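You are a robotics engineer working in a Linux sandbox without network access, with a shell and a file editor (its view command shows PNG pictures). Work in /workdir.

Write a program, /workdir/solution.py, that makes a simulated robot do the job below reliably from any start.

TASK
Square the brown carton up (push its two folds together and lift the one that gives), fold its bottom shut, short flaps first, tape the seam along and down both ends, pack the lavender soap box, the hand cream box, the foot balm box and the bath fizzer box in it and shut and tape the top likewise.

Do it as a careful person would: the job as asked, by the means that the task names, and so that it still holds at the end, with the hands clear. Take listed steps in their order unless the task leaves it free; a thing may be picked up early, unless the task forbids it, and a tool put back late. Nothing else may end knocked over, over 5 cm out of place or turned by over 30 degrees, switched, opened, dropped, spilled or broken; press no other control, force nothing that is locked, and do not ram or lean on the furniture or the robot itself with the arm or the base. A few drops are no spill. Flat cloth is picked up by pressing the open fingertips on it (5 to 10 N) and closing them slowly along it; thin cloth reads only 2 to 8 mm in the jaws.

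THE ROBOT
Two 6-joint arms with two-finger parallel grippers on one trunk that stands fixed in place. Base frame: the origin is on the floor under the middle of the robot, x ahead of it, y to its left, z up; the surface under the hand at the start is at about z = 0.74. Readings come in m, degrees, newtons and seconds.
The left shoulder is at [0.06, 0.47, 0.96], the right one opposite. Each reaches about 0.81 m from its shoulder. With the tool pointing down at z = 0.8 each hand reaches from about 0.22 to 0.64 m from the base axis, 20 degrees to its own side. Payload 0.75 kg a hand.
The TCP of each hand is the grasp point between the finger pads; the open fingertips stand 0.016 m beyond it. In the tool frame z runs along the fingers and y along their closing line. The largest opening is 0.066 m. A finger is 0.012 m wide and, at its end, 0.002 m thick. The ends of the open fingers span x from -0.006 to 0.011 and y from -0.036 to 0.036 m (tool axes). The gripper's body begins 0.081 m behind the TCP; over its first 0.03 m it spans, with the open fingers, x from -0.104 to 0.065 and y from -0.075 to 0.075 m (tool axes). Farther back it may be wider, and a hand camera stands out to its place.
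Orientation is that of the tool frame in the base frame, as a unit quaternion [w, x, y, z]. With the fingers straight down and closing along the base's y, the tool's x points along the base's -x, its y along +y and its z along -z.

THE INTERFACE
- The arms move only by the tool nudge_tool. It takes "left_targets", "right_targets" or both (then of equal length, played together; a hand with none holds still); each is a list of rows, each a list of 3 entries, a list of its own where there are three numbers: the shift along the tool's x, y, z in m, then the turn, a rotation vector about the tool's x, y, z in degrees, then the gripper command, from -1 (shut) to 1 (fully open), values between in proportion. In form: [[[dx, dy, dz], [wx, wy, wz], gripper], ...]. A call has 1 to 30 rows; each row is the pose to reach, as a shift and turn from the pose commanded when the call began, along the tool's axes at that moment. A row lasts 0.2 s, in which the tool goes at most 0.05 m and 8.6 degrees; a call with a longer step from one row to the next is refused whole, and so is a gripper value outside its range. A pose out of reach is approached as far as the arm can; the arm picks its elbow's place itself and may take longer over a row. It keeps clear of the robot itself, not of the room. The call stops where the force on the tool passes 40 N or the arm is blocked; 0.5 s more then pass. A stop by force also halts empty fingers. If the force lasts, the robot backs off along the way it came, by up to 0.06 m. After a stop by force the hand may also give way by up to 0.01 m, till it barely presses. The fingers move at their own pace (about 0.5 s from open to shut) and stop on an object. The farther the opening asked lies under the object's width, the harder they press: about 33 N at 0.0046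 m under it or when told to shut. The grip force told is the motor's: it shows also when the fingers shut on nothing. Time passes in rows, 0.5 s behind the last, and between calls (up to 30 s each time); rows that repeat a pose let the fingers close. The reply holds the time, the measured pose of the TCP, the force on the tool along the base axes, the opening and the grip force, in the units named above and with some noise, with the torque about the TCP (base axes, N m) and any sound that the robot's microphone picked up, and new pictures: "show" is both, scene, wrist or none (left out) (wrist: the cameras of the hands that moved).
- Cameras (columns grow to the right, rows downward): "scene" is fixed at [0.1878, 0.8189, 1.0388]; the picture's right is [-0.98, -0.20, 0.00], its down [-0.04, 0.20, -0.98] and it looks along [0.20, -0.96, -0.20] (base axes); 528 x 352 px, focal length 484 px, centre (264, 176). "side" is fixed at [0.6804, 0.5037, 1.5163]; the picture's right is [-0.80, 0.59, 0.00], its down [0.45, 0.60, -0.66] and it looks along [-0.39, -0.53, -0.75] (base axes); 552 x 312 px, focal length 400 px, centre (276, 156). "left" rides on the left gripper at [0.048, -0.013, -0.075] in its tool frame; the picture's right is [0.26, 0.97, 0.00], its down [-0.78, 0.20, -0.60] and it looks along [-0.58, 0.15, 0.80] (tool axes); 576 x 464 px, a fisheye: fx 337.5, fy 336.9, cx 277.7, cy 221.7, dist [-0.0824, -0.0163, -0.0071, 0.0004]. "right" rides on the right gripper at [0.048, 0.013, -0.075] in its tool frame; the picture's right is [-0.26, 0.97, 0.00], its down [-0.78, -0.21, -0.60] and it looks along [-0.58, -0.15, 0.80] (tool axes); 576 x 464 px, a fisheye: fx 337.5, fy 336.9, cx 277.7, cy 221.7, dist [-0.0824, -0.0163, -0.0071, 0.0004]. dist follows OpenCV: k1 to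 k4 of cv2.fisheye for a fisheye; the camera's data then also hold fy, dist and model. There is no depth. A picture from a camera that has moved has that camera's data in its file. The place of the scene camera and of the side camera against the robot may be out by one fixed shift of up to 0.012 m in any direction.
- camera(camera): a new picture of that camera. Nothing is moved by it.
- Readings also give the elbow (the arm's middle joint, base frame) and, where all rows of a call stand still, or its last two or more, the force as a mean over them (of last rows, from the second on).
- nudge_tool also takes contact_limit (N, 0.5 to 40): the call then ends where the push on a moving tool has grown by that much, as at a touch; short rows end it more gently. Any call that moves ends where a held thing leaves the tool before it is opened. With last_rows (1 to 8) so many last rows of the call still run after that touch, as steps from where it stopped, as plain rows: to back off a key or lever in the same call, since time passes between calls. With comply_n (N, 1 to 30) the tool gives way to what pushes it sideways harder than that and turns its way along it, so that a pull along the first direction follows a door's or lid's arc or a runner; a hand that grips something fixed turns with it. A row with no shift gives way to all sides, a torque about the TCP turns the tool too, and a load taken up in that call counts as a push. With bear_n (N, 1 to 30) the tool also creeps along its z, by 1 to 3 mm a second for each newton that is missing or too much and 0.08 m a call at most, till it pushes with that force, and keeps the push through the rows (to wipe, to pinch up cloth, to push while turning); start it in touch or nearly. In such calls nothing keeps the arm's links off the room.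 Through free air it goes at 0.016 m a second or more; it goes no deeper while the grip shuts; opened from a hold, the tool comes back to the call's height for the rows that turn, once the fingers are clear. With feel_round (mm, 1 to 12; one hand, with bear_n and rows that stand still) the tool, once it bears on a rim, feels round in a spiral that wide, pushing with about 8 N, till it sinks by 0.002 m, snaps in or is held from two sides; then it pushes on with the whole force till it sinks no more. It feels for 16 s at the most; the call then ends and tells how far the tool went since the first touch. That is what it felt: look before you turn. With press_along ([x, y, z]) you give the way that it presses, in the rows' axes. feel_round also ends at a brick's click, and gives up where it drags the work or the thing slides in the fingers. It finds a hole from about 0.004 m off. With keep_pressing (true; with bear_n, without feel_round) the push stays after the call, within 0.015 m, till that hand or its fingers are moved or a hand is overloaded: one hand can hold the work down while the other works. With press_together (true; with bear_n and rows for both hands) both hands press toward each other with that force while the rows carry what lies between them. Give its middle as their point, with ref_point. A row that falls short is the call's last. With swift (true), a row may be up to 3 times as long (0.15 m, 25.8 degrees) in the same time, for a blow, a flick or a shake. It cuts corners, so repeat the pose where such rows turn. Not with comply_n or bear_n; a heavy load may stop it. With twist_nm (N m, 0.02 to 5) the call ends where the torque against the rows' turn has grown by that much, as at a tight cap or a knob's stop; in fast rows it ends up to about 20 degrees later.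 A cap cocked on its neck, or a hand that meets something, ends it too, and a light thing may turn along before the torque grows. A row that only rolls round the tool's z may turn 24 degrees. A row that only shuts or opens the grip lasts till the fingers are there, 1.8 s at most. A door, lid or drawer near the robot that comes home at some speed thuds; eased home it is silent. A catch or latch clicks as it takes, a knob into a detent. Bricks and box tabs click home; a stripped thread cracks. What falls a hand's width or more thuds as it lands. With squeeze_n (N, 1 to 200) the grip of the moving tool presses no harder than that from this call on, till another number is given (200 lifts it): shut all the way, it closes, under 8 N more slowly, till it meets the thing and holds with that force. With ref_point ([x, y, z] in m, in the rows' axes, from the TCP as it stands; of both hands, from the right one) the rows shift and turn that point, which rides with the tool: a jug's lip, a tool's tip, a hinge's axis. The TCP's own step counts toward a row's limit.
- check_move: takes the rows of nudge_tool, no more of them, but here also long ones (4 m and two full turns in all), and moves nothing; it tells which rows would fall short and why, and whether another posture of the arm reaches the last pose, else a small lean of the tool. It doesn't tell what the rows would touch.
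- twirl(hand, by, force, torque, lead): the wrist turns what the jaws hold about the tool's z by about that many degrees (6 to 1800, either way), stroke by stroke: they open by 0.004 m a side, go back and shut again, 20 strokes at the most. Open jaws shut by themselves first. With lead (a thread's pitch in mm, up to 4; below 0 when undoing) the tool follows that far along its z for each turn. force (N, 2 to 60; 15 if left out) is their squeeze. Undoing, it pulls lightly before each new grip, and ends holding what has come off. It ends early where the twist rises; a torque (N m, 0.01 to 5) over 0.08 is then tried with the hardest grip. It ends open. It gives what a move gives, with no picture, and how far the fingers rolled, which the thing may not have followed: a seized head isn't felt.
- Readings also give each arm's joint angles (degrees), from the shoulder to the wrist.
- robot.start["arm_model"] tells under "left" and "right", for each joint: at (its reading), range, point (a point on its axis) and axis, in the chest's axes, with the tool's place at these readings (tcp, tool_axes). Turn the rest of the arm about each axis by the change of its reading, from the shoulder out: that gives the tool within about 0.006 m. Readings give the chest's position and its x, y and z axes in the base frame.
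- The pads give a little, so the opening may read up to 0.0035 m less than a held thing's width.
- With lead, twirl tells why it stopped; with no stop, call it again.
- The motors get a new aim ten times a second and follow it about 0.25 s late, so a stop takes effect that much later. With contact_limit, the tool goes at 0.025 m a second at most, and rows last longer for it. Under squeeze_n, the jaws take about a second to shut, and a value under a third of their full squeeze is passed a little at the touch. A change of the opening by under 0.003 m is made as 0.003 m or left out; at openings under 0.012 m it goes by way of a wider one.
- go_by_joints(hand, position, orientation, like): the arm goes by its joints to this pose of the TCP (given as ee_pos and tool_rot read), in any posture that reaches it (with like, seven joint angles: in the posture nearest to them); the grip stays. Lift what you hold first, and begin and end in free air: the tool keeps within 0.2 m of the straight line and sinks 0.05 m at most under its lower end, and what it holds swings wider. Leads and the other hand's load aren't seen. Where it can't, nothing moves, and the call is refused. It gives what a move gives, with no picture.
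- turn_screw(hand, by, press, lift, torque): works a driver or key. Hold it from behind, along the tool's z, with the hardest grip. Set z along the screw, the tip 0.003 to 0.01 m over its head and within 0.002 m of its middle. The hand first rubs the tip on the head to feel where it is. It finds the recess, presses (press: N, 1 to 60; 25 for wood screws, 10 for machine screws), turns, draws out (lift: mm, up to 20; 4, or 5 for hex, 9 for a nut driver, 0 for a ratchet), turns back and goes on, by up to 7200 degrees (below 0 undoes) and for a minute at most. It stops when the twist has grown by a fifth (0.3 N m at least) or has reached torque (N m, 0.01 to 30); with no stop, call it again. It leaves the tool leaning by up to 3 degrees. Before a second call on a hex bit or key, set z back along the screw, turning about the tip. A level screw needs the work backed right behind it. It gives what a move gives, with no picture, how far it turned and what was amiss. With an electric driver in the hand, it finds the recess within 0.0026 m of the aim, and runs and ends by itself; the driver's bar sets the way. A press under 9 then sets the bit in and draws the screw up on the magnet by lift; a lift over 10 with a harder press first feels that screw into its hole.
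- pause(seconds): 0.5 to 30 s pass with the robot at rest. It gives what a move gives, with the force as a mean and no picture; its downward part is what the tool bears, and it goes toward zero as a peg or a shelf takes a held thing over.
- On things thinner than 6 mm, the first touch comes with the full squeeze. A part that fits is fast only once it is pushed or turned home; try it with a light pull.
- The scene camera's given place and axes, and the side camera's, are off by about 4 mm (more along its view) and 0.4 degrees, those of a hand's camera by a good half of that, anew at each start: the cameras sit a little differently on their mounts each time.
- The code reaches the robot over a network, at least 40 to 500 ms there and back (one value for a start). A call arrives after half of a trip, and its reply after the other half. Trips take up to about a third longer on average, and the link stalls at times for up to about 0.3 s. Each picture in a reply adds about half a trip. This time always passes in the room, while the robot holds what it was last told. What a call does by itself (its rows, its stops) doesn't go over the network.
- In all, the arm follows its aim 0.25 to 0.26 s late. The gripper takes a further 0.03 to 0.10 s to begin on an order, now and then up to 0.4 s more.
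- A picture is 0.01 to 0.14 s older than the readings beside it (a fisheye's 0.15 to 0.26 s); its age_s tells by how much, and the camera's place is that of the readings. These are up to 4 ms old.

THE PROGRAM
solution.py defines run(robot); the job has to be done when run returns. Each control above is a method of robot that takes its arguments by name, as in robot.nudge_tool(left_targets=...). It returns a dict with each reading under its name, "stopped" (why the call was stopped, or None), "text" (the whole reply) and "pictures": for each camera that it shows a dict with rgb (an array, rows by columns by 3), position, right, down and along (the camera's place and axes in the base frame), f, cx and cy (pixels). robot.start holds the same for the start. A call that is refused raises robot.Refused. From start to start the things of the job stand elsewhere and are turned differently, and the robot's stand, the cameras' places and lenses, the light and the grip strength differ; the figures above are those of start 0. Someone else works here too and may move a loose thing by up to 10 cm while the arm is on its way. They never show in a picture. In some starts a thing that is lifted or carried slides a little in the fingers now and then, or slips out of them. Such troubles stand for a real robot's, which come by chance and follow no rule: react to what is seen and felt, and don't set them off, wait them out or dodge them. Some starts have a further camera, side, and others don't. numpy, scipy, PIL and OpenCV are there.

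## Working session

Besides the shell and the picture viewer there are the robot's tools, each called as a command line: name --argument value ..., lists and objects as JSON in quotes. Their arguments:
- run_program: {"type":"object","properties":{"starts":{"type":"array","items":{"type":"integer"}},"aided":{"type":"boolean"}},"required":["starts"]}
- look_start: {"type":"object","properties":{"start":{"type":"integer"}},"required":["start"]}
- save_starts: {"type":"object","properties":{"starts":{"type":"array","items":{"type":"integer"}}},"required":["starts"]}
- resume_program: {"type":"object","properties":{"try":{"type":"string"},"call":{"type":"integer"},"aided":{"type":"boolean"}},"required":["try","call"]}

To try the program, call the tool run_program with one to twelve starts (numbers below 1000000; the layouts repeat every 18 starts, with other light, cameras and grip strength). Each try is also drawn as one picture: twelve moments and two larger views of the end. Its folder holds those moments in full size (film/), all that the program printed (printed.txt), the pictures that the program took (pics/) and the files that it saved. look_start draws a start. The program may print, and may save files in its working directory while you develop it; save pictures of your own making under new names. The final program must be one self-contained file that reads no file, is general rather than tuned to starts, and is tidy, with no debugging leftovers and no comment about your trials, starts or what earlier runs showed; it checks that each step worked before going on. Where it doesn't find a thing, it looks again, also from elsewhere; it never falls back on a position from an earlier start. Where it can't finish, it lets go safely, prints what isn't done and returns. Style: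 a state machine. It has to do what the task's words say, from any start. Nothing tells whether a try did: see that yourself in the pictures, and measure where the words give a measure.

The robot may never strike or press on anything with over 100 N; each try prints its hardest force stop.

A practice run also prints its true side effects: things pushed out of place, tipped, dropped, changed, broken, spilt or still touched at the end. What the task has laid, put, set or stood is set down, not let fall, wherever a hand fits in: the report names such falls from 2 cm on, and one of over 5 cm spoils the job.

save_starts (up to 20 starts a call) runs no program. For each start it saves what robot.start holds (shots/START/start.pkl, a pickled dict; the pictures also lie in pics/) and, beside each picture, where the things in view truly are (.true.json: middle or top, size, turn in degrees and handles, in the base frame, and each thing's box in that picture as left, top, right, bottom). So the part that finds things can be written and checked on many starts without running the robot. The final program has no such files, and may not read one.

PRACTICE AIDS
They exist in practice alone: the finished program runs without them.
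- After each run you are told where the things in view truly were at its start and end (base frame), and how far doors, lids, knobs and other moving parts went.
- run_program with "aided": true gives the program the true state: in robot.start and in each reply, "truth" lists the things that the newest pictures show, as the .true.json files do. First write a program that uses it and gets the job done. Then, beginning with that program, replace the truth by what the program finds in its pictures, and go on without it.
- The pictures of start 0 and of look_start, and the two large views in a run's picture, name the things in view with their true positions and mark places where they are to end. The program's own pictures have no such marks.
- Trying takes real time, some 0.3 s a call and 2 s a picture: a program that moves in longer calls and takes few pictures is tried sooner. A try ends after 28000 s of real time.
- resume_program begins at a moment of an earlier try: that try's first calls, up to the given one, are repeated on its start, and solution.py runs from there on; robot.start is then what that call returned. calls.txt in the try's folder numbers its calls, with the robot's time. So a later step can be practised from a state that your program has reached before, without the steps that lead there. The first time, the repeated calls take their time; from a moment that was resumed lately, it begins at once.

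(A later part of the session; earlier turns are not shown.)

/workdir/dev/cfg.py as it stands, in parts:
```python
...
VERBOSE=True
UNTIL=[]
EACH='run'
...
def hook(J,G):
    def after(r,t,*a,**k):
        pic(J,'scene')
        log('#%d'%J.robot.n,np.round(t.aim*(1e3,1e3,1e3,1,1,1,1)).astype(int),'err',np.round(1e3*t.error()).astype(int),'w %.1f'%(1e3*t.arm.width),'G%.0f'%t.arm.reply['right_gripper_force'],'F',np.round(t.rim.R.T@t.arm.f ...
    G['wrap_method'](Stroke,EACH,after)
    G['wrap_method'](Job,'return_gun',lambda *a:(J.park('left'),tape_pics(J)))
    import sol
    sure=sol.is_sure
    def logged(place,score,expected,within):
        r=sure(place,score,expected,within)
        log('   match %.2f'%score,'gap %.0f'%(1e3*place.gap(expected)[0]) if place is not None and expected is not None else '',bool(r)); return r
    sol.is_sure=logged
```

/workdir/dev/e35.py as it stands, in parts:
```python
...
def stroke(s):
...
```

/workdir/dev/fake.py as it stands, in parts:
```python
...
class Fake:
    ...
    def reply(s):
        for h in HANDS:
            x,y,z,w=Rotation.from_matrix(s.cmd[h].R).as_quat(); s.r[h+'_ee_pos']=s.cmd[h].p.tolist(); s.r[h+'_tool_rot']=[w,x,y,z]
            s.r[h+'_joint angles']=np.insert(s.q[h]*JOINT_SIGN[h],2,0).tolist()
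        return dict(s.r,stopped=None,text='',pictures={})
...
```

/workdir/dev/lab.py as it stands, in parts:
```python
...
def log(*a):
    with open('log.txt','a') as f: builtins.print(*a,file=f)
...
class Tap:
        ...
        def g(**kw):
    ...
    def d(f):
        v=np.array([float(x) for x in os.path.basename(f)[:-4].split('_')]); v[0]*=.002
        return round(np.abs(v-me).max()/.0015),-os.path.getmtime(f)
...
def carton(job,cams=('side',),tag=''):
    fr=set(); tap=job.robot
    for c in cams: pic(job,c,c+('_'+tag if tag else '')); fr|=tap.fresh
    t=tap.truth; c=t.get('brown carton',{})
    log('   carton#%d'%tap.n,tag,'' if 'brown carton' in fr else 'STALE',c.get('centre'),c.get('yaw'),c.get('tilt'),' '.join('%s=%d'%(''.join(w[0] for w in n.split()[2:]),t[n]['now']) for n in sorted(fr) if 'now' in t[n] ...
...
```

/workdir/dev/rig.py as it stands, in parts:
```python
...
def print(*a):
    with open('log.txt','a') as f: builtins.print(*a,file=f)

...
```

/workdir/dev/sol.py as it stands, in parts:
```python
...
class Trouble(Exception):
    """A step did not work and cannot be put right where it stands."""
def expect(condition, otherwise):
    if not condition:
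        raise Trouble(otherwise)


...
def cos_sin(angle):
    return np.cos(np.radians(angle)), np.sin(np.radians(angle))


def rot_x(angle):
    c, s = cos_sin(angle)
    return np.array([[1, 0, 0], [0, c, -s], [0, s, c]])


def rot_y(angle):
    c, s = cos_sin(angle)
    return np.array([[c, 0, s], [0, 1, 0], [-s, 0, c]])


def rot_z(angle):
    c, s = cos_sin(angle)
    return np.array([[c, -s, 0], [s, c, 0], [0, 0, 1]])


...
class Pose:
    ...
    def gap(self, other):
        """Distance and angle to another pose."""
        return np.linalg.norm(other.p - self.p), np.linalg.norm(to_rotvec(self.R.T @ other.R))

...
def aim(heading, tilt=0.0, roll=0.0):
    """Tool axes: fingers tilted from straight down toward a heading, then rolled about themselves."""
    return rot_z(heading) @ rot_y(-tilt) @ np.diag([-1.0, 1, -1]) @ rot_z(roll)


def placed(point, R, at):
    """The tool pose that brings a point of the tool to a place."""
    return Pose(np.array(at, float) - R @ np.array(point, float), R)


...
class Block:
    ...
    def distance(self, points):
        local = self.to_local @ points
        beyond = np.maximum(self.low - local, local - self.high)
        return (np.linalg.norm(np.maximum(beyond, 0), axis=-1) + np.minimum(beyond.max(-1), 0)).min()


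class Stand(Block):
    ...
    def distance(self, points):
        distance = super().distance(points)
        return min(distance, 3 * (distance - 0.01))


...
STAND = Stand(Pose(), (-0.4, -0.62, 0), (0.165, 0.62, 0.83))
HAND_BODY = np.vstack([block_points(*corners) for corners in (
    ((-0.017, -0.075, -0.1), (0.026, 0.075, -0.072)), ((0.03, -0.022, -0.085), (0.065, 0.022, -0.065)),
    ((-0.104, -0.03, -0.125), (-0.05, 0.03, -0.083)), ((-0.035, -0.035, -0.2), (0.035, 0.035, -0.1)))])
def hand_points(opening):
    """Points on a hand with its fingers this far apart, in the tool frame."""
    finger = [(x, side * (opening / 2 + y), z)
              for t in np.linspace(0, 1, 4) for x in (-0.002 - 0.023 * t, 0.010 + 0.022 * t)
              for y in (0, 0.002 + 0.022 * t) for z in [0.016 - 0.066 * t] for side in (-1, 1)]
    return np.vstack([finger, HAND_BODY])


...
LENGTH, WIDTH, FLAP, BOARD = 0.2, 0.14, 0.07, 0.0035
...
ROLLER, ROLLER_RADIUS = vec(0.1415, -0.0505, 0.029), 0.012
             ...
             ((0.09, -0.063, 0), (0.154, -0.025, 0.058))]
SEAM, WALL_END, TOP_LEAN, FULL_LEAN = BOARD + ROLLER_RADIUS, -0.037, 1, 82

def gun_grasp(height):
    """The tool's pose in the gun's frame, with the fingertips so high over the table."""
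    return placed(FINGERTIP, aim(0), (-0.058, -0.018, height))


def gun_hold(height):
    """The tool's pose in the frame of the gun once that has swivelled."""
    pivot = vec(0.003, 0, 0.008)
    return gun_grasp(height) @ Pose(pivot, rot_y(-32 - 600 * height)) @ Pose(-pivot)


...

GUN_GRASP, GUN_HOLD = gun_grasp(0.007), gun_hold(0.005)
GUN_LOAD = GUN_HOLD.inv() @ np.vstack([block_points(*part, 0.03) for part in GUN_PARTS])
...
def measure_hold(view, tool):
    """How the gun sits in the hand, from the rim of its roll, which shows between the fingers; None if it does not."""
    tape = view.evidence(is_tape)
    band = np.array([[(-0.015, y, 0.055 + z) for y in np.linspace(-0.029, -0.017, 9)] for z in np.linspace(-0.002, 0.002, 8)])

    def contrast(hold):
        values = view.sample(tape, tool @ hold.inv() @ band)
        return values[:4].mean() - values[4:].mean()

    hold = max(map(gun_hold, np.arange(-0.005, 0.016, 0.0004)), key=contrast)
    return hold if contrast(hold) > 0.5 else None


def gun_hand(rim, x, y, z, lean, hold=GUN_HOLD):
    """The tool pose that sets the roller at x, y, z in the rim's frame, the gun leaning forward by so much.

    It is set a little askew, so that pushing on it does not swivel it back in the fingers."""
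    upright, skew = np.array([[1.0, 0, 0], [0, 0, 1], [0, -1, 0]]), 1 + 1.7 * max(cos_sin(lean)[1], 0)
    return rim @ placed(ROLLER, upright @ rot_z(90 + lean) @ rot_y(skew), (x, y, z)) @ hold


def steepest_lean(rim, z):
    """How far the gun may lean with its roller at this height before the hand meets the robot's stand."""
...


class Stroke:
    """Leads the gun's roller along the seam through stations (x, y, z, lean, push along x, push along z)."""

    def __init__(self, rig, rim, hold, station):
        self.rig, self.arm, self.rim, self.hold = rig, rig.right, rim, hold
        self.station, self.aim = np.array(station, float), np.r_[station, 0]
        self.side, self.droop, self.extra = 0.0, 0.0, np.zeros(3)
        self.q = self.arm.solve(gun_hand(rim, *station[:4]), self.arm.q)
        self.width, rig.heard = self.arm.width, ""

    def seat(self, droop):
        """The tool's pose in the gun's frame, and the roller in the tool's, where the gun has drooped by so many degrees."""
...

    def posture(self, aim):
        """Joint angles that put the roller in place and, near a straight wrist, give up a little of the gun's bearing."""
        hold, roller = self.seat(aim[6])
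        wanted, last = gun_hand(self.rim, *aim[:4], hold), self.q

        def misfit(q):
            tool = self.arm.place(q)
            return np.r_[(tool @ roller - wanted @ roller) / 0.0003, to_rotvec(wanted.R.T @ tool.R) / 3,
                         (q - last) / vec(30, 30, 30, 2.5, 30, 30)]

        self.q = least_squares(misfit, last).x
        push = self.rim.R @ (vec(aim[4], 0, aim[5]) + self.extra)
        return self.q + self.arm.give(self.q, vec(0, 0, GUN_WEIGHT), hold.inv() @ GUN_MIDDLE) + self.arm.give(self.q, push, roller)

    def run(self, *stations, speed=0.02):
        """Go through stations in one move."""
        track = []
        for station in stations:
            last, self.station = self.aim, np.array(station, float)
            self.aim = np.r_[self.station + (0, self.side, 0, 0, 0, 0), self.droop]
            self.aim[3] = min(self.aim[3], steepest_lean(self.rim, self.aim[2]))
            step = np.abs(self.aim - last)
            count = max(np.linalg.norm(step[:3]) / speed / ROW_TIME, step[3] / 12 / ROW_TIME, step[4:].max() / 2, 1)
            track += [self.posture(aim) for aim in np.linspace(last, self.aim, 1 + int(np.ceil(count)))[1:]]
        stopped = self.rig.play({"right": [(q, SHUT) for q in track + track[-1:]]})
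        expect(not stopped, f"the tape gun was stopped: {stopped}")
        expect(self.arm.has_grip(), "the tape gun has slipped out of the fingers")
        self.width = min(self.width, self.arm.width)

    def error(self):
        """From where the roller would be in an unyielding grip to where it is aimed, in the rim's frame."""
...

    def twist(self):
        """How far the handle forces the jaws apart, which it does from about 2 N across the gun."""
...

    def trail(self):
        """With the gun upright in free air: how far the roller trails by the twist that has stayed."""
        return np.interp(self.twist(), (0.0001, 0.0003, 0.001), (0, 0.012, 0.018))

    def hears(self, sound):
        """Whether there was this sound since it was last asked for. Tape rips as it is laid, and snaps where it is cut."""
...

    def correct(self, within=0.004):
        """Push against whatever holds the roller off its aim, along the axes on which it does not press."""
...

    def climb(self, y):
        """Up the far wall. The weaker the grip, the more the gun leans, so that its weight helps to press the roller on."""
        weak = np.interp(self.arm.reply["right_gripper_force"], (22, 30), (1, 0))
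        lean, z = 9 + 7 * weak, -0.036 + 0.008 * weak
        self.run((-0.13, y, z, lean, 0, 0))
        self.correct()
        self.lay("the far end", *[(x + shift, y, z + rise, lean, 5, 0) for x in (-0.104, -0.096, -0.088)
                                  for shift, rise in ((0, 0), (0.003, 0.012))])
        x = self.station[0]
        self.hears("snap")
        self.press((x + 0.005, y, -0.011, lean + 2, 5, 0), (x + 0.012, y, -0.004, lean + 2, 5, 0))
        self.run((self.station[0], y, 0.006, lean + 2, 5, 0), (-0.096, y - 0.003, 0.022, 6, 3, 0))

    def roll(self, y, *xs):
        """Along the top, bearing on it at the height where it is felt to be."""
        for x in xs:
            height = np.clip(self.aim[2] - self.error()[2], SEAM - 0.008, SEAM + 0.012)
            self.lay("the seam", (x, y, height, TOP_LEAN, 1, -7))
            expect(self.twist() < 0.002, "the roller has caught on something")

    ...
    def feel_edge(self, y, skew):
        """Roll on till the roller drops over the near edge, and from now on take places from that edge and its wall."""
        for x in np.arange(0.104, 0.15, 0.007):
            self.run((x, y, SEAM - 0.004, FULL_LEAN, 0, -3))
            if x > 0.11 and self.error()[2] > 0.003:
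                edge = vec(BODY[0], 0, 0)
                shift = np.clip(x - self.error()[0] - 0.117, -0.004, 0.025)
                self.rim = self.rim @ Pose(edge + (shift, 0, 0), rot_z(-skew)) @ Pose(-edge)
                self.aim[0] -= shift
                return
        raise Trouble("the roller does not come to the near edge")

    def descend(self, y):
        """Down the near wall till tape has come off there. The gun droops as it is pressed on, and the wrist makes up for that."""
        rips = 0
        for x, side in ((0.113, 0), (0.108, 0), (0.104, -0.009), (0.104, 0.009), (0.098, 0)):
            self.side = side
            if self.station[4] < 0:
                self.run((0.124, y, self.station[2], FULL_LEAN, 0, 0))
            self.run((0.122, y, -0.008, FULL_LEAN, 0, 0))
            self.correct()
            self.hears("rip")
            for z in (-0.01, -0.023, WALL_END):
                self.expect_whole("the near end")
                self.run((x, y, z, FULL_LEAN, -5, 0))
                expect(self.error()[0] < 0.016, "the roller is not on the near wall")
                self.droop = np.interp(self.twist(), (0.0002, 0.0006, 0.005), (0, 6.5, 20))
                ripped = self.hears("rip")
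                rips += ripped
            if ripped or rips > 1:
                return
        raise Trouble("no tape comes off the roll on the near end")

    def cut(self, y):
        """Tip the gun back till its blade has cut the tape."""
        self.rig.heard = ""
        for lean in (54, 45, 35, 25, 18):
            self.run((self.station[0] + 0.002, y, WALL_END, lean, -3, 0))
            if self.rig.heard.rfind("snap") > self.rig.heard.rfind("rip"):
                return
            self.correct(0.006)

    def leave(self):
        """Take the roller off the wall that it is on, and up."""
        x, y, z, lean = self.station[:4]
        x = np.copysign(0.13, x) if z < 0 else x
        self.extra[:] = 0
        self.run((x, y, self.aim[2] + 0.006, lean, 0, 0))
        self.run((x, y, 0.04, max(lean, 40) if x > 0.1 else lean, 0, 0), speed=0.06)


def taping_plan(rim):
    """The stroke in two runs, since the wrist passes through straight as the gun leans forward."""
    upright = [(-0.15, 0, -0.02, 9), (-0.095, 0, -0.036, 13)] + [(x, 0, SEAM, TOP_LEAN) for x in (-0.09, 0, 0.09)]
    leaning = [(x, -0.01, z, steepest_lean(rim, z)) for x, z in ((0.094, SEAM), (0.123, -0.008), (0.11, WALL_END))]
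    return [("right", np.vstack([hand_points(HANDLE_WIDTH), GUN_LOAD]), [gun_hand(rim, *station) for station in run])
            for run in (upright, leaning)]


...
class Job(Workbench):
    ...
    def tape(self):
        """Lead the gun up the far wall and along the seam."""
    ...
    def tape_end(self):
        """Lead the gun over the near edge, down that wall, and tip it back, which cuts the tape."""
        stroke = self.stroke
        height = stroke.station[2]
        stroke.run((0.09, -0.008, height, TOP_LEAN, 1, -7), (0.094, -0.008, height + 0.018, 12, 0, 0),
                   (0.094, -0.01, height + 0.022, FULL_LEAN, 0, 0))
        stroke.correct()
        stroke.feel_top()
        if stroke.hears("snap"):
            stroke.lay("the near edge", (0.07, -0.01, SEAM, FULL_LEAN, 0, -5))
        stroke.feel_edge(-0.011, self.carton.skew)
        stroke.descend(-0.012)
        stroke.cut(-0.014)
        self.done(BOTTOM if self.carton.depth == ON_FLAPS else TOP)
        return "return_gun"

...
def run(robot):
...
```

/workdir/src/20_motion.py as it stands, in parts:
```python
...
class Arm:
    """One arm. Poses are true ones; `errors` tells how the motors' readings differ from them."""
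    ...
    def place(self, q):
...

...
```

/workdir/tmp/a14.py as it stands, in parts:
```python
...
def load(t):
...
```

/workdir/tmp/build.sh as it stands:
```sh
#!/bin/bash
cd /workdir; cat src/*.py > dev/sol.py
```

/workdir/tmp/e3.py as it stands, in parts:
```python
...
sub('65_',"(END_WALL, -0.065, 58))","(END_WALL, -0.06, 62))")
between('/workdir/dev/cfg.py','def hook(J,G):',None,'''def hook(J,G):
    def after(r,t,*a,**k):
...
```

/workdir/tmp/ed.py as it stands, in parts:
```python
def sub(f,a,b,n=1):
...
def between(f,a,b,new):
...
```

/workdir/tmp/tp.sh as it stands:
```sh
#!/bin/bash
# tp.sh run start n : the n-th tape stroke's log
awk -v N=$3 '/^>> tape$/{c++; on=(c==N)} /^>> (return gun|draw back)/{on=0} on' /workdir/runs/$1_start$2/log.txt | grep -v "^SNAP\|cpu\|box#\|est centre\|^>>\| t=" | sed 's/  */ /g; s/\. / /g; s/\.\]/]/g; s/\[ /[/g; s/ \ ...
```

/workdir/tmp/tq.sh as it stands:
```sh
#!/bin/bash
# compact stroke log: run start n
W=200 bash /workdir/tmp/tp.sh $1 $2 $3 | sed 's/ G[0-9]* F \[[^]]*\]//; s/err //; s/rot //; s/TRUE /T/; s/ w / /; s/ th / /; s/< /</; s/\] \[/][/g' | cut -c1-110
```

```bash
cd /workdir/tmp && cat > p2.py <<'E'
from ed import *
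sub('65','SEAM, WALL_END, TOP_LEAN, FULL_LEAN = BOARD + ROLLER_RADIUS, -0.037, 1, 82','SEAM, WALL_END = BOARD + ROLLER_RADIUS, -0.037\nTOP_LEAN, EDGE_LEAN, WALL_LEAN, WALL_BANK = 1, 82, 90, 15')
sub('65','(-0.058, -0.018, height))','(-0.046, -0.018, height))')
sub('65','gun_grasp(0.007), gun_hold(0.005)','gun_grasp(0.014), gun_hold(0.012)')
sub('65','np.arange(-0.005, 0.016, 0.0004)','np.arange(0.001, 0.022, 0.0004)')
between('65','def gun_hand(','class Stroke:','''def gun_hand(rim, x, y, z, lean, bank=0, hold=GUN_HOLD):
    """The tool pose that sets the roller at x, y, z in the rim's frame, the gun leaning forward and banked by so much.

    It is set a little askew, so that pushing on it does not swivel it back in the fingers."""
    upright, skew = np.array([[1.0, 0, 0], [0, 0, 1], [0, -1, 0]]), 1 + 1.7 * max(cos_sin(lean)[1], 0)
    return rim @ placed(ROLLER, rot_x(bank) @ upright @ rot_z(90 + lean) @ rot_y(skew), (x, y, z)) @ hold


def allowed_lean(rim, x, y, z, lean, bank=0):
    """As much of a lean as keeps the hand off the robot's stand."""
    while lean > 50 and STAND.distance(gun_hand(rim, x, y, z, lean, bank) @ HAND_BODY) < 0.015:
        lean -= 1
    return lean


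''')
sub('65','np.r_[station, 0]\n        self.side, self.droop, self.extra = 0.0, 0.0, np.zeros(3)','np.r_[station, 0, 0]\n        self.side, self.droop, self.bank, self.extra = 0.0, 0.0, 0.0, np.zeros(3)\n        self.weak = np.interp(self.arm.reply["right_gripper_force"], (22, 30), (1, 0))')
sub('65','gun_hand(self.rim, *aim[:4], hold)','gun_hand(self.rim, *aim[:4], aim[7], hold)')
sub('65','''0, 0, 0, 0), self.droop]
            self.aim[3] = min(self.aim[3], steepest_lean(self.rim, self.aim[2]))''','''0, 0, 0, 0), self.droop, self.bank]
            self.aim[3] = allowed_lean(self.rim, *self.aim[:4], self.bank)''')
sub('65','return np.interp(self.twist(), (0.0001, 0.0003, 0.001), (0, 0.012, 0.018))','return np.interp(self.twist(), (0.0001, 0.0003, 0.001), (0.007 * self.weak, 0.012, 0.018))')
between('65','    def climb(','    def roll(','''    def climb(self, y):
        """Up the far wall, leaning more and more, so that the gun's weight helps to press the roller on."""
        for x, side in ((-0.104, 0), (-0.098, -0.009), (-0.098, 0.009), (-0.09, 0)):
            self.side = side
            self.run((-0.13, y, -0.034, 11, 0, 0))
            self.correct()
            self.hears("rip")
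            self.run((x, y, -0.034, 11, 5, 0), speed=0.06)
            for z, lean in ((-0.023, 13), (-0.013, 17)):
                self.correct(0.005)
                self.run((x + 0.003, y, z, lean, 5, 0))
            if self.hears("rip"):
                self.hears("snap")
                self.run((x + 0.006, y, -0.004, 21, 5, 0), (x + 0.01, y, 0.006, 18, 5, 0), (-0.096, y - 0.003, 0.022, 6, 3, 0))
                return
        raise Trouble("no tape comes off the roll on the far end")

''')
sub('65','self.run((x, y, SEAM - 0.004, FULL_LEAN, 0, -3))','self.run((x, y, SEAM - 0.004, EDGE_LEAN, 0, -3))')
between('65','    def descend(','    def leave(','''    def descend(self, y):
        """Down the near wall. The gun droops as it is pressed on, so that is done bit by bit while the wrist makes up for it."""
        top = -0.008 + 0.007 * self.weak
        self.run((0.124, y, self.station[2], EDGE_LEAN, 0, 0))
        self.bank = WALL_BANK
        for x, side in ((0.113, 0), (0.109, 0.009), (0.105, -0.009), (0.1, 0)):
            self.side, rips = side, []
            self.run((0.122, y, top, WALL_LEAN, 0, 0))
            self.correct()
            self.hears("rip")
            for off, z, push in ((0.004, 0, -2.5), (0.001, -0.006, -4), (0, -0.016, -5), (0, WALL_END + 0.008, -5)):
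                self.run((x + off, y, top + z, WALL_LEAN, push, 0))
                expect(self.error()[0] < 0.016, "the roller is not on the near wall")
                self.droop = np.interp(self.twist(), (0.0002, 0.0006, 0.005), (0, 5, 19))
                if self.hears("snap"):
                    break
                rips.append(self.hears("rip"))
            if any(rips[0 if self.droop > 5 else 2:]):
                return
            self.run((0.124, y, self.station[2], WALL_LEAN, 0, 0))
        raise Trouble("no tape comes off the roll on the near end")

    def cut(self):
        """Tip the gun back till its blade has cut the tape."""
        self.rig.heard = ""
        for lean in (54, 45, 35, 25, 18):
            self.run((self.station[0] + 0.002, *self.station[1:3], lean, -3, 0))
            if self.rig.heard.rfind("snap") > self.rig.heard.rfind("rip"):
                return
            self.correct(0.006)

''')
between('65','    upright = [(-0.15','    return [("right", np.vstack([hand_points(HANDLE','''    upright = [(-0.15, 0, -0.02, 9), (-0.1, 0, -0.034, 11)] + [(x, 0, SEAM, TOP_LEAN) for x in (-0.09, 0, 0.09)]
    leaning = [(x, -0.01, z, allowed_lean(rim, x, -0.01, z, lean, bank), bank)
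               for x, z, lean, bank in ((0.094, SEAM, EDGE_LEAN, 0), (0.11, WALL_END, WALL_LEAN, WALL_BANK))]
''')
sub('80','FULL_LEAN','EDGE_LEAN',2)
sub('80','stroke.cut(-0.014)','stroke.cut()')
sub('80','stroke.feel_edge(-0.011, self.carton.skew)\n        stroke.descend(-0.012)','stroke.feel_edge(-0.01, self.carton.skew)\n        stroke.descend(-0.008)')
E
python3 p2.py; cd ..; grep -n "FULL_LEAN\|steepest" src/*.py dev/cfg.py dev/lab.py; cat tmp/ed.py
python3 - <<'E'
import re
s=open('/workdir/dev/cfg.py').read()
s=s.replace("t.aim*(1e3,1e3,1e3,1,1,1,1)","t.aim*(1e3,1e3,1e3,1,1,1,1,1)").replace("UNTIL=[]","UNTIL=['return_gun','draw_back']")
s=s.replace("    import sol\n","    import sol\n    mh=sol.measure_hold\n    def mh2(v,t):\n        r=mh(v,t); Image.fromarray(v.rgb).save('h_%03d.png'%J.robot.n); log('   hold',r and round(min(np.arange(-.005,.025,.0004),key=lambda h:gun_hold(h).gap(r)[1])*1e3,1),'w %.1f'%(1e3*J.right.width)); return r\n    sol.measure_hold=mh2\n")
open('/workdir/dev/cfg.py','w').write(s)
E
sed -i "s/if getattr(job,'stroke',None) and len(job.stroke.aim)==6.*/pass/" dev/lab.py; bash tmp/build.sh; python3 -c "import sys; sys.dont_write_bytecode=True; sys.path.insert(0,'dev'); import g1"; grep -n "SNAP fetch_gun" runs/090_start24/log.txt runs/090_start17/log.txt | head -12
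```

```text
def sub(f,a,b,n=1):
    import glob
    f=glob.glob('/workdir/src/%s*'%f)[0] if not f.startswith('/') else f
    s=open(f).read(); assert s.count(a)==n,(f,a,s.count(a)); open(f,'w').write(s.replace(a,b))
def between(f,a,b,new):
    "replace from the start of a up to the start of b"
    import glob
    f=glob.glob('/workdir/src/%s*'%f)[0] if not f.startswith('/') else f
    s=open(f).read(); assert s.count(a)==1,(f,a,s.count(a)); i=s.index(a); j=s.index(b,i+1) if b else len(s); open(f,'w').write(s[:i]+new+s[j:])
runs/090_start24/log.txt:76:SNAP fetch_gun call 287 t 612.8
runs/090_start24/log.txt:156:SNAP fetch_gun call 441 t 836.8
runs/090_start24/log.txt:238:SNAP fetch_gun call 598 t 1060.2
runs/090_start24/log.txt:316:SNAP fetch_gun call 745 t 1269.3
runs/090_start24/log.txt:469:SNAP fetch_gun call 1137 t 1971.8
runs/090_start24/log.txt:578:SNAP fetch_gun call 1332 t 2268.9
runs/090_start24/log.txt:665:SNAP fetch_gun call 1479 t 2516.8
runs/090_start24/log.txt:752:SNAP fetch_gun call 1628 t 2772.2
runs/090_start17/log.txt:75:SNAP fetch_gun call 286 t 592.2
runs/090_start17/log.txt:190:SNAP fetch_gun call 481 t 857.9
runs/090_start17/log.txt:300:SNAP fetch_gun call 668 t 1121.8
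runs/090_start17/log.txt:338:SNAP fetch_gun call 737 t 1232.2
```

resume_program --try "090_start24" --call 287 --aided true

```text
start 24: the program ran to its end; ended at 695 s after 63 calls; force stops 0; side effects: care tray was pushed out of place; care carton back bottom is still touched; care carton front bottom is still touched; care gun is still touched; picture: runs/091_start24/film.png
truly, at the start (base frame, m): brown carton middle [0.36, -0.14, 0.742], turned -118.0 degrees; lavender soap box middle [0.466, 0.273, 0.759], turned 172.0 degrees; brown carton inside top [0.321, -0.119, 0.813], turned -118.0 degrees; hand cream box middle [0.449, 0.189, 0.761], turned 172.0 degrees; foot balm box middle [0.33, 0.296, 0.758], turned 172.0 degrees; bath fizzer box middle [0.311, 0.213, 0.769], turned 172.0 degrees; grey gift tray middle [0.393, 0.242, 0.746], turned 172.0 degrees; brown carton left bottom flap middle [0.302, -0.075, 0.748], turned to 0.0 degrees (shut 90.0, open 0.0); brown carton front bottom flap middle [0.284, -0.099, 0.742], turned to 0.0 degrees (shut 90.0, open 0.0); brown carton back bottom flap middle [0.217, -0.222, 0.751], turned to 0.0 degrees (shut 90.0, open 0.0); brown carton left wall middle [0.374, -0.114, 0.748], turned to 2.0 degrees (shut 90.0, open 0.0); brown carton back wall middle [0.293, -0.263, 0.751], turned to 178.0 degrees (shut 90.0, open 0.0); brown carton right bottom flap middle [0.206, -0.251, 0.744], turned to -0.0 degrees (shut 90.0, open 0.0); brown carton right wall middle [0.279, -0.29, 0.744], turned to 2.0 degrees (shut 90.0, open 0.0); brown carton left top flap middle [0.447, -0.153, 0.748], turned to 0.0 degrees (shut 90.0, open 0.0); brown carton front top flap middle [0.436, -0.182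, 0.742], turned to 0.0 degrees (shut 90.0, open 0.0)
truly, at the end (base frame, m): brown carton middle [0.349, -0.168, 0.861], turned -5.0 degrees; lavender soap box middle [0.47, 0.355, 0.759], turned 172.0 degrees; brown carton inside top [0.356, -0.097, 0.906], turned -5.0 degrees; hand cream box middle [0.453, 0.271, 0.761], turned 172.0 degrees; foot balm box middle [0.334, 0.378, 0.758], turned 172.0 degrees; bath fizzer box middle [0.315, 0.295, 0.769], turned 172.0 degrees; brown carton left bottom flap middle [0.293, -0.092, 0.903], turned to 97.3 degrees (shut 90.0, open 0.0); brown carton back bottom flap middle [0.366, -0.061, 0.912], turned to 90.7 degrees (shut 90.0, open 0.0); brown carton front bottom flap middle [0.353, -0.133, 0.912], turned to 90.5 degrees (shut 90.0, open 0.0); brown carton left wall middle [0.258, -0.088, 0.861], turned to 87.2 degrees (shut 90.0, open 0.0); tape gun middle [0.464, -0.102, 1.04], turned 5.0 degrees; brown carton back wall middle [0.369, -0.026, 0.861], turned to 92.8 degrees (shut 90.0, open 0.0); brown carton right bottom flap middle [0.426, -0.102, 0.9], turned to 103.1 degrees (shut 90.0, open 0.0); brown carton left top flap middle [0.258, -0.087, 0.779], turned to 0.0 degrees (shut 90.0, open 0.0); brown carton right wall middle [0.461, -0.106, 0.861], turned to 87.2 degrees (shut 90.0, open 0.0); brown carton back top flap middle [0.369, -0.023, 0.775], turned to -4.9 degrees (shut 90.0, open 0.0)
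truly, parts that move: brown carton left bottom flap turns from 90 (shut) to 0 (open) degrees: 0 at the start, 0 to 154.5 on the way, 97.3 at the end; brown carton front bottom flap turns from 90 (shut) to 0 (open) degrees: 0 at the start, -0.4 to 90.6 on the way, 90.5 at the end; brown carton back bottom flap turns from 90 (shut) to 0 (open) degrees: 0 at the start, -5.6 to 90.7 on the way, 90.7 at the end; brown carton left wall turns from 90 (shut) to 0 (open) degrees: 2 at the start, 2 to 135 on the way, 87.2 at the end; brown carton back wall turns from 90 (shut) to 0 (open) degrees: 178 at the start, 45 to 178 on the way, 92.8 at the end; brown carton right bottom flap turns from 90 (shut) to 0 (open) degrees: -0 at the start, -0 to 171.3 on the way, 103.1 at the end; brown carton right wall turns from 90 (shut) to 0 (open) degrees: 2 at the start, 2 to 135 on the way, 87.2 at the end; brown carton left top flap turns from 90 (shut) to 0 (open) degrees: 0 at the start, 0 to 0 on the way, 0 at the end
```

```bash
cd /workdir && grep "hold\|failed\|BUG\|Error" runs/091_start24/log.txt; bash tmp/tq.sh 091 24 1; ls runs/091_start24/h_*
```

```text
   hold 14.2 w 21.7
   hold 13.0 w 21.7
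>>   failed: no tape comes off the roll on the far end
 hold 13.0 21.7
#312 [-130 3 -34 11 0 0 0 0][-2 -2 9] 21.7 T[-127 -2 -49][-0.2 -0.3] 0.1
#314 [-130 3 -34 11 0 0 0 0][1 0 2] 21.7 T[-129 -3 -43][-0.6 -0.5] 0.1
#316 [-104 3 -34 11 5 0 0 0][-1 1 1] 22.5 T[-114 -4 -42][-0.7 3.4] 0.4
#318 [-101 3 -23 13 5 0 0 0][-1 2 3] 22.7 T[-116 -7 -33][0.1 4.7] 1.9
#320 [-101 3 -13 17 5 0 0 0][-1 2 3] 22.7 T[-115 -6 -22][-0.4 4.4] 1.6
#322 [-130 -6 -34 11 0 0 0 0][2 -2 0] 22.0 T[-133 -11 -43][-0 0.2] 0.8 <rip, snap>
#324 [-98 -6 -34 11 5 0 0 0][3 -2 2] 22.7 T[-114 -13 -45][0.2 3.7] 1.1
#326 [-95 -6 -23 13 5 0 0 0][3 -1 3] 23.0 T[-113 -16 -34][1 4.5] 2.5
#328 [-95 -6 -13 17 5 0 0 0][2 -1 5] 23.0 T[-116 -17 -24][1.2 5.3] 2.9
#330 [-130 12 -34 11 0 0 0 0][1 -1 0] 22.0 T[-136 -1 -44][2 1.3] 2.7
#332 [-98 12 -34 11 5 0 0 0][0 1 1] 23.0 T[-116 -4 -46][2.1 5.1] 3.0
#334 [-95 12 -23 13 5 0 0 0][1 0 3] 23.0 T[-114 -4 -36][2.3 5.1] 3.8
#336 [-95 12 -13 17 5 0 0 0][1 0 3] 23.0 T[-114 -2 -24][1.7 5.2] 3.5
#338 [-130 3 -34 11 0 0 0 0][3 -2 0] 22.0 T[-137 -11 -46][2.5 1] 3.3
#340 [-90 3 -34 11 5 0 0 0][6 -3 1] 23.2 T[-116 -11 -47][2.9 5.7] 3.7
#342 [-87 3 -23 13 5 0 0 0][8 -5 4] 23.0 T[-115 -8 -38][2.5 5.2] 3.8
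#344 [-87 3 -23 13 5 0 0 0][4 0 2] 23.8 T[-117 -13 -35][2.1 6.8] 4.0
#346 [-87 3 -13 17 5 0 0 0][2 5 0] 23.8 T[-117 -16 -21][1.9 7.5] 4.3
 TROUBLE no tape comes off the roll on the far end ['step', 'tape', 'climb']
runs/091_start24/h_305.png
runs/091_start24/h_310.png
```

```bash
cd /workdir/tmp && cat > p3.py <<'E'
from ed import *
between('65','    def climb(','    def roll(','''    def climb(self, y):
        """Up the far wall, leaning more and more, so that the gun's weight helps to press the roller on."""
        for side in (0, -0.009, 0.009):
            self.side = side
            self.run((-0.13, y, -0.034, 12, 0, 0))
            self.correct()
            self.hears("rip")
            for x, z, lean in ((-0.104, -0.034, 12), (-0.101, -0.023, 15), (-0.099, -0.013, 20), (-0.097, -0.004, 26)):
                self.run((x, y, z + 0.003 * self.weak, lean, 5, 0))
                self.correct(0.005)
            if self.hears("rip"):
                self.hears("snap")
                self.run((-0.092, y, 0.009, 22, 5, 0), (-0.096, y - 0.003, 0.024, 6, 3, 0))
                return
            self.run((-0.13, y, 0, 26, 0, 0))
        raise Trouble("no tape comes off the roll on the far end")

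''')
E
python3 p3.py; cd ..; bash tmp/build.sh
```

```text
(no output)
```

resume_program --try "090_start24" --call 287 --aided true

```text
start 24: the program ran to its end; ended at 756 s after 104 calls; force stops 0; side effects: care tray was pushed out of place; care carton back bottom is still touched; care gun is still touched; picture: runs/092_start24/film.png
truly, at the start (base frame, m): brown carton middle [0.36, -0.14, 0.742], turned -118.0 degrees; lavender soap box middle [0.466, 0.273, 0.759], turned 172.0 degrees; brown carton inside top [0.321, -0.119, 0.813], turned -118.0 degrees; hand cream box middle [0.449, 0.189, 0.761], turned 172.0 degrees; foot balm box middle [0.33, 0.296, 0.758], turned 172.0 degrees; bath fizzer box middle [0.311, 0.213, 0.769], turned 172.0 degrees; grey gift tray middle [0.393, 0.242, 0.746], turned 172.0 degrees; brown carton left bottom flap middle [0.302, -0.075, 0.748], turned to 0.0 degrees (shut 90.0, open 0.0); brown carton front bottom flap middle [0.284, -0.099, 0.742], turned to 0.0 degrees (shut 90.0, open 0.0); brown carton back bottom flap middle [0.217, -0.222, 0.751], turned to 0.0 degrees (shut 90.0, open 0.0); brown carton left wall middle [0.374, -0.114, 0.748], turned to 2.0 degrees (shut 90.0, open 0.0); brown carton back wall middle [0.293, -0.263, 0.751], turned to 178.0 degrees (shut 90.0, open 0.0); brown carton right bottom flap middle [0.206, -0.251, 0.744], turned to -0.0 degrees (shut 90.0, open 0.0); brown carton right wall middle [0.279, -0.29, 0.744], turned to 2.0 degrees (shut 90.0, open 0.0); brown carton left top flap middle [0.447, -0.153, 0.748], turned to 0.0 degrees (shut 90.0, open 0.0); brown carton front top flap middle [0.436, -0.182, 0.742], turned to 0.0 degrees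 (shut 90.0, open 0.0)
truly, at the end (base frame, m): brown carton middle [0.35, -0.161, 0.861], turned -5.0 degrees; lavender soap box middle [0.47, 0.355, 0.759], turned 172.0 degrees; brown carton inside top [0.357, -0.09, 0.906], turned -5.0 degrees; hand cream box middle [0.453, 0.271, 0.761], turned 172.0 degrees; foot balm box middle [0.334, 0.378, 0.758], turned 172.0 degrees; bath fizzer box middle [0.315, 0.295, 0.769], turned 172.0 degrees; brown carton back bottom flap middle [0.367, -0.055, 0.912], turned to 90.7 degrees (shut 90.0, open 0.0); brown carton back wall middle [0.37, -0.019, 0.861], turned to 92.8 degrees (shut 90.0, open 0.0); tape gun middle [0.228, -0.042, 1.019], turned -31.0 degrees; brown carton right bottom flap middle [0.427, -0.095, 0.9], turned to 103.0 degrees (shut 90.0, open 0.0); brown carton left bottom flap middle [0.294, -0.086, 0.906], turned to 93.4 degrees (shut 90.0, open 0.0); brown carton front bottom flap middle [0.354, -0.126, 0.912], turned to 90.4 degrees (shut 90.0, open 0.0); brown carton right wall middle [0.462, -0.1, 0.861], turned to 87.2 degrees (shut 90.0, open 0.0); brown carton left wall middle [0.259, -0.081, 0.861], turned to 87.2 degrees (shut 90.0, open 0.0); brown carton back top flap middle [0.37, -0.019, 0.775], turned to 0.5 degrees (shut 90.0, open 0.0); brown carton right top flap middle [0.462, -0.1, 0.779], turned to -0.0 degrees (shut 90.0, open 0.0)
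truly, parts that move: brown carton left bottom flap turns from 90 (shut) to 0 (open) degrees: 0 at the start, 0 to 97.4 on the way, 93.4 at the end; brown carton front bottom flap turns from 90 (shut) to 0 (open) degrees: 0 at the start, 0 to 90.6 on the way, 90.4 at the end; brown carton back bottom flap turns from 90 (shut) to 0 (open) degrees: 0 at the start, 0 to 90.7 on the way, 90.7 at the end; brown carton left wall turns from 90 (shut) to 0 (open) degrees: 2 at the start, 2 to 87.3 on the way, 87.2 at the end; brown carton back wall turns from 90 (shut) to 0 (open) degrees: 178 at the start, 92.7 to 178 on the way, 92.8 at the end; brown carton right bottom flap turns from 90 (shut) to 0 (open) degrees: -0 at the start, -0 to 103.1 on the way, 103 at the end; brown carton right wall turns from 90 (shut) to 0 (open) degrees: 2 at the start, 2 to 87.3 on the way, 87.2 at the end; brown carton left top flap turns from 90 (shut) to 0 (open) degrees: 0 at the start, 0 to 0 on the way, 0 at the end
```

```bash
cd /workdir; grep "failed\|BUG\|Error" runs/092_start24/log.txt; bash tmp/tq.sh 092 24 1
```

```text
 hold 13.8 21.7
#313 [-130 3 -34 12 0 0 0 0][-3 0 8] 21.7 T[-125 -3 -50][-0.3 -0.6] 0.1
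#315 [-130 3 -34 12 0 0 0 0][-1 0 4] 21.7 T[-127 -3 -46][-0.4 -0.4] 0.2
#317 [-104 3 -31 12 5 0 0 0][1 0 3] 22.2 T[-115 -4 -42][-0.2 3.1] 1.1
#319 [-101 3 -20 15 5 0 0 0][2 -2 4] 22.5 T[-115 -4 -32][0.6 3.5] 2.0
#321 [-99 3 -10 20 5 0 0 0][3 -2 3] 22.5 T[-116 -5 -19][0.7 4] 2.5 <rip>
#323 [-97 3 -1 26 5 0 0 0][5 -2 3] 22.5 T[-114 -5 -9][0.7 3.3] 2.9 <rip>
#325 [-96 0 24 6 3 0 0 0][-14 6 0] 21.7 T[-83 -13 14][-0.2 0.5] 1.5 <rip>
#327 [-94 -4 32 1 0 0 0 0][2 -4 1] 21.7 T[-95 -8 20][-0.1 0.3] 0.5
#329 [-94 -4 32 1 0 0 0 0][2 -2 -1] 21.7 T[-93 -10 23][-0.3 -0.1] 0.5
#331 [-80 -4 16 1 2 -6 0 0][-2 3 -8] 21.7 T[-74 -12 14][-1 -0.7] 0.4 <rip>
#333 [-56 -5 23 1 1 -7 0 0][1 -2 0] 21.7 T[-54 -7 14][-1.1 -0.5] -0.2 <rip>
#335 [-36 -5 24 1 1 -7 0 0][5 -4 0] 21.7 T[-37 -6 14][-0.8 -0.6] -0.1 <rip>
#337 [-36 -5 24 1 1 -7 0 0][-1 0 0] 21.7 T[-29 -9 14][-1 -0.9] -0.2
#339 [-10 -5 23 1 1 -7 0 0][0 0 0] 21.7 T[-5 -9 14][-1.3 -1] -0.2 <rip>
#343 [26 -8 23 1 1 -7 0 0][0 -1 0] 21.7 T[31 -6 14][-1.2 -1] -0.3 <rip>
#345 [60 -8 23 1 1 -7 0 0][0 0 0] 21.7 T[67 -5 14][-1.7 -1.5] -0.3 <rip>
#349 [94 -10 45 82 0 0 0 0][-2 1 4] 22.0 T[90 -9 30][-1.8 -1.9] 24.6 <rip snap>
#351 [94 -10 45 82 0 0 0 0][0 -2 3] 22.0 T[88 -7 30][-1.5 -2.2] 21.9
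#353 [94 -10 16 82 0 -5 0 0][3 -7 1] 22.0 T[84 1 13][-1.2 1] 2.3 <rip>
#355 [70 -10 16 82 0 -5 0 0][2 -5 2] 22.0 T[61 -2 14][-1 1.7] 0.5 <rip>
#357 [70 -10 16 82 0 -5 0 0][2 -4 2] 22.0 T[60 -2 14][-1 1.9] 0.5
#359 [70 -10 16 82 0 -5 0 0][1 0 2] 22.0 T[62 -5 12][-1.6 1.5] 0.5
#361 [104 -10 12 82 0 -3 0 0][4 0 -2] 22.0 T[94 -6 12][-1.2 1.4] 2.3 <rip>
#363 [111 -10 12 82 0 -3 0 0][3 0 -2] 22.0 T[101 -7 14][-0.6 2] 2.9
#365 [118 -10 12 82 0 -3 0 0][-3 2 7] 22.0 T[117 -3 -6][-2.7 -1.3] 1.1
#367 [124 -8 12 82 0 0 0 0][2 3 1] 21.7 T[122 -4 1][-2.4 -0.9] -2.5
#369 [122 -8 -1 90 0 0 0 15][1 3 1] 21.7 T[120 -4 -9][-2 -1.1] -0.2
#371 [117 -8 -1 90 -2 0 0 15][1 3 2] 21.7 T[116 -1 -10][-2.7 -1.4] -1.3 <rip>
#373 [114 -8 -7 90 -4 0 0 15][-2 3 1] 21.7 T[116 -2 -14][-2.3 -1.1] -0.8
#375 [113 -8 -17 90 -5 0 0 15][-3 5 1] 22.0 T[116 -4 -27][-2 -1.9] -0.7 <rip>
#377 [113 -8 -30 90 -5 0 1 15][-3 6 -2] 22.0 T[116 -4 -34][-2.6 -2] -0.8
#379 [115 -8 -30 54 -3 0 1 15][8 2 0] 22.5 T[116 -2 -44][-1.9 -4.2] -7.3 <rip>
#381 [117 -8 -30 45 -3 0 1 15][11 0 0] 22.5 T[117 -4 -44][-0.8 -4.4] -7.7
#383 [119 -8 -30 35 -3 0 1 15][12 1 0] 22.5 T[119 -8 -44][-0.2 -4.4] -9.3
#385 [121 -8 -30 25 -3 0 1 15][11 0 0] 22.5 T[122 -10 -44][0.5 -4.2] -10.4
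#387 [123 -8 -30 18 -3 0 1 15][11 2 -2] 22.5 T[125 -12 -42][0.3 -4.5] -11.4
```

```bash
cd /workdir && grep SNAP runs/092_start24/log.txt; cat > tmp/k2.py <<'E'
import sys; sys.dont_write_bytecode=True; sys.path.insert(0,'/workdir/tmp')
from a14 import *
j=load(sys.argv[1]); s=j.stroke; print(s.rim.p,s.rim.yaw,np.round(s.q))
def play(d):
    for q,_ in d['right'][::2]:
        hold,_r=s.seat(0); g=s.rim.inv()@s.arm.place(q)@hold.inv(); print(np.round(q),'th %.1f'%np.degrees(np.arcsin(g.R[1,0])),'lean %.0f'%np.degrees(np.arctan2(-g.R[0,0],-g.R[2,0])),'tw %.0f'%np.degrees(np.arccos(g.R[1,2])))
j.play=play; Arm.has_grip=lambda a:True
h=s.station[2]
s.run((0.09, -0.008, h, TOP_LEAN, 1, -7), (0.094, -0.008, h + 0.018, 12, 0, 0),(0.094, -0.01, h + 0.022, EDGE_LEAN, 0, 0))
E
t=$(grep "SNAP tape_end" runs/092_start24/log.txt | awk '{print $6}'); python3 tmp/k2.py $t; grep -n "def play" -A42 src/20_motion.py
```

```text
SNAP tape call 307 t 645.7
SNAP tape_end call 346 t 700.5
SNAP return_gun call 391 t 755.5
[ 0.361 -0.085  0.911] 174.21855368004879 [ 41.  -4.  96.  41.  53. 121.]
[ 42.  -4.  97.  41.  53. 122.] th -0.8 lean 1 tw 1
[ 43.  -5.  98.  40.  52. 122.] th -0.8 lean 1 tw 1
[ 44.  -6.  99.  40.  51. 123.] th -0.9 lean 1 tw 1
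[ 45.  -7. 100.  40.  50. 124.] th -0.9 lean 1 tw 1
[ 46.  -9. 102.  39.  49. 124.] th -2.1 lean 2 tw 2
[ 48. -12. 104.  38.  45. 123.] th -4.4 lean 6 tw 5
[ 51. -16. 106.  36.  42. 123.] th -6.5 lean 10 tw 7
[ 53. -18. 109.  33.  38. 123.] th -7.6 lean 14 tw 8
[ 56. -21. 113.  30.  34. 123.] th -8.7 lean 18 tw 9
[ 59. -23. 116.  27.  30. 123.] th -9.9 lean 22 tw 10
[ 62. -25. 119.  24.  26. 123.] th -11.2 lean 26 tw 12
[ 64. -27. 122.  21.  23. 123.] th -12.6 lean 29 tw 13
[ 66. -29. 125.  18.  19. 123.] th -14.1 lean 33 tw 15
[ 68. -31. 128.  15.  16. 122.] th -15.8 lean 36 tw 17
[ 70. -32. 131.  13.  12. 121.] th -17.6 lean 40 tw 19
[ 72. -34. 135.  11.   8. 120.] th -19.7 lean 43 tw 21
[ 74. -36. 139.  10.   3. 117.] th -22.0 lean 47 tw 23
[ 75. -37. 144.  10.  -2. 113.] th -24.5 lean 52 tw 26
[ 77. -38. 149.  11.  -9. 108.] th -27.2 lean 57 tw 28
[ 81. -38. 155.  15. -20. 100.] th -29.8 lean 65 tw 30
[ 89. -31. 162.  21. -41.  89.] th -31.1 lean 75 tw 31
[101. -14. 164.  32. -66.  82.] th -27.9 lean 85 tw 28
155:    def play(self, tracks, **options):
156-        """Run rows of (joints, opening) for one or both hands. Returns why it stopped, or None."""
157-        arms = [self.arms[hand] for hand in tracks]
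158-        poses, openings = [[arm.sent for arm in arms]], [None]
159-        for row in zip(*tracks.values()):
160-            last, new = poses[-1], [arm.command(q) for arm, (q, _) in zip(arms, row)]
161-            count = int(np.max([np.array(a.gap(b)) / LONGEST_ROW for a, b in zip(last, new)])) + 1
162-            poses += [[a.toward(b, (i + 1) / count) for a, b in zip(last, new)] for i in range(count)]
163-            openings += [[opening for _, opening in row]] * count
164-        first, leeway = 0, 0.02
165-        while first < len(poses) - 1:
166-            paths, rows = list(zip(*poses[first:first + 29])), {}
167-            for arm, path, widths in zip(arms, paths, zip(*openings[first + 1:first + 29])):
168-                steps = [path[0].inv() @ pose for pose in path[1:]]
169-                rows[arm.hand + "_targets"] = [[s.p.tolist(), to_rotvec(s.R).tolist(), float(np.clip(2 * w / OPEN - 1, -1, 1))]
170-                                               for s, w in zip(steps, widths)]
171-                arm.opening = widths[-1]
172-            reply = self.call("nudge_tool", **rows, **options)
173-            stopped, short = reply["stopped"], re.search(r"\(row (\d+):.*? short by ([\d.]+) m and ([\d.]+)", reply["text"])
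174-            count = int(short.group(1)) if short else len(paths[0]) - 1
175-            first += count
176-            leeway -= max(float(short.group(2)), 0.004 * float(short.group(3)), 0.004) if short else 0
177-            for arm, path in zip(arms, paths):
178-                arm.sent = self.stopped_at(arm, path, reply["text"]) if stopped else path[count]
179-                if arm.astray():
180-                    arm.sent, leeway = arm.read_pose(), -1
181-                arm.unsure |= bool(short)
182-            if stopped or leeway < 0:
183-                for arm in self.arms.values() if stopped else arms:
184-                    arm.halted(arm.sent if arm in arms else arm.read_pose())
185-                return stopped or FELL_SHORT
186-        return None
187-
188-    @staticmethod
189-    def stopped_at(arm, poses, text):
190-        """The commanded pose after a stop: the measured one, or the point on the rows' line nearest to it."""
191-        here = arm.read_pose()
192-        row = re.search(r"in row (\d+)", text)
193-        if "on the row's line" not in text or not row:
194-            return here
195-        poses, nearest = poses[:int(row.group(1)) + 1], []
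196-        for a, b in zip(poses, poses[1:]):
197-            step = b.p - a.p
```

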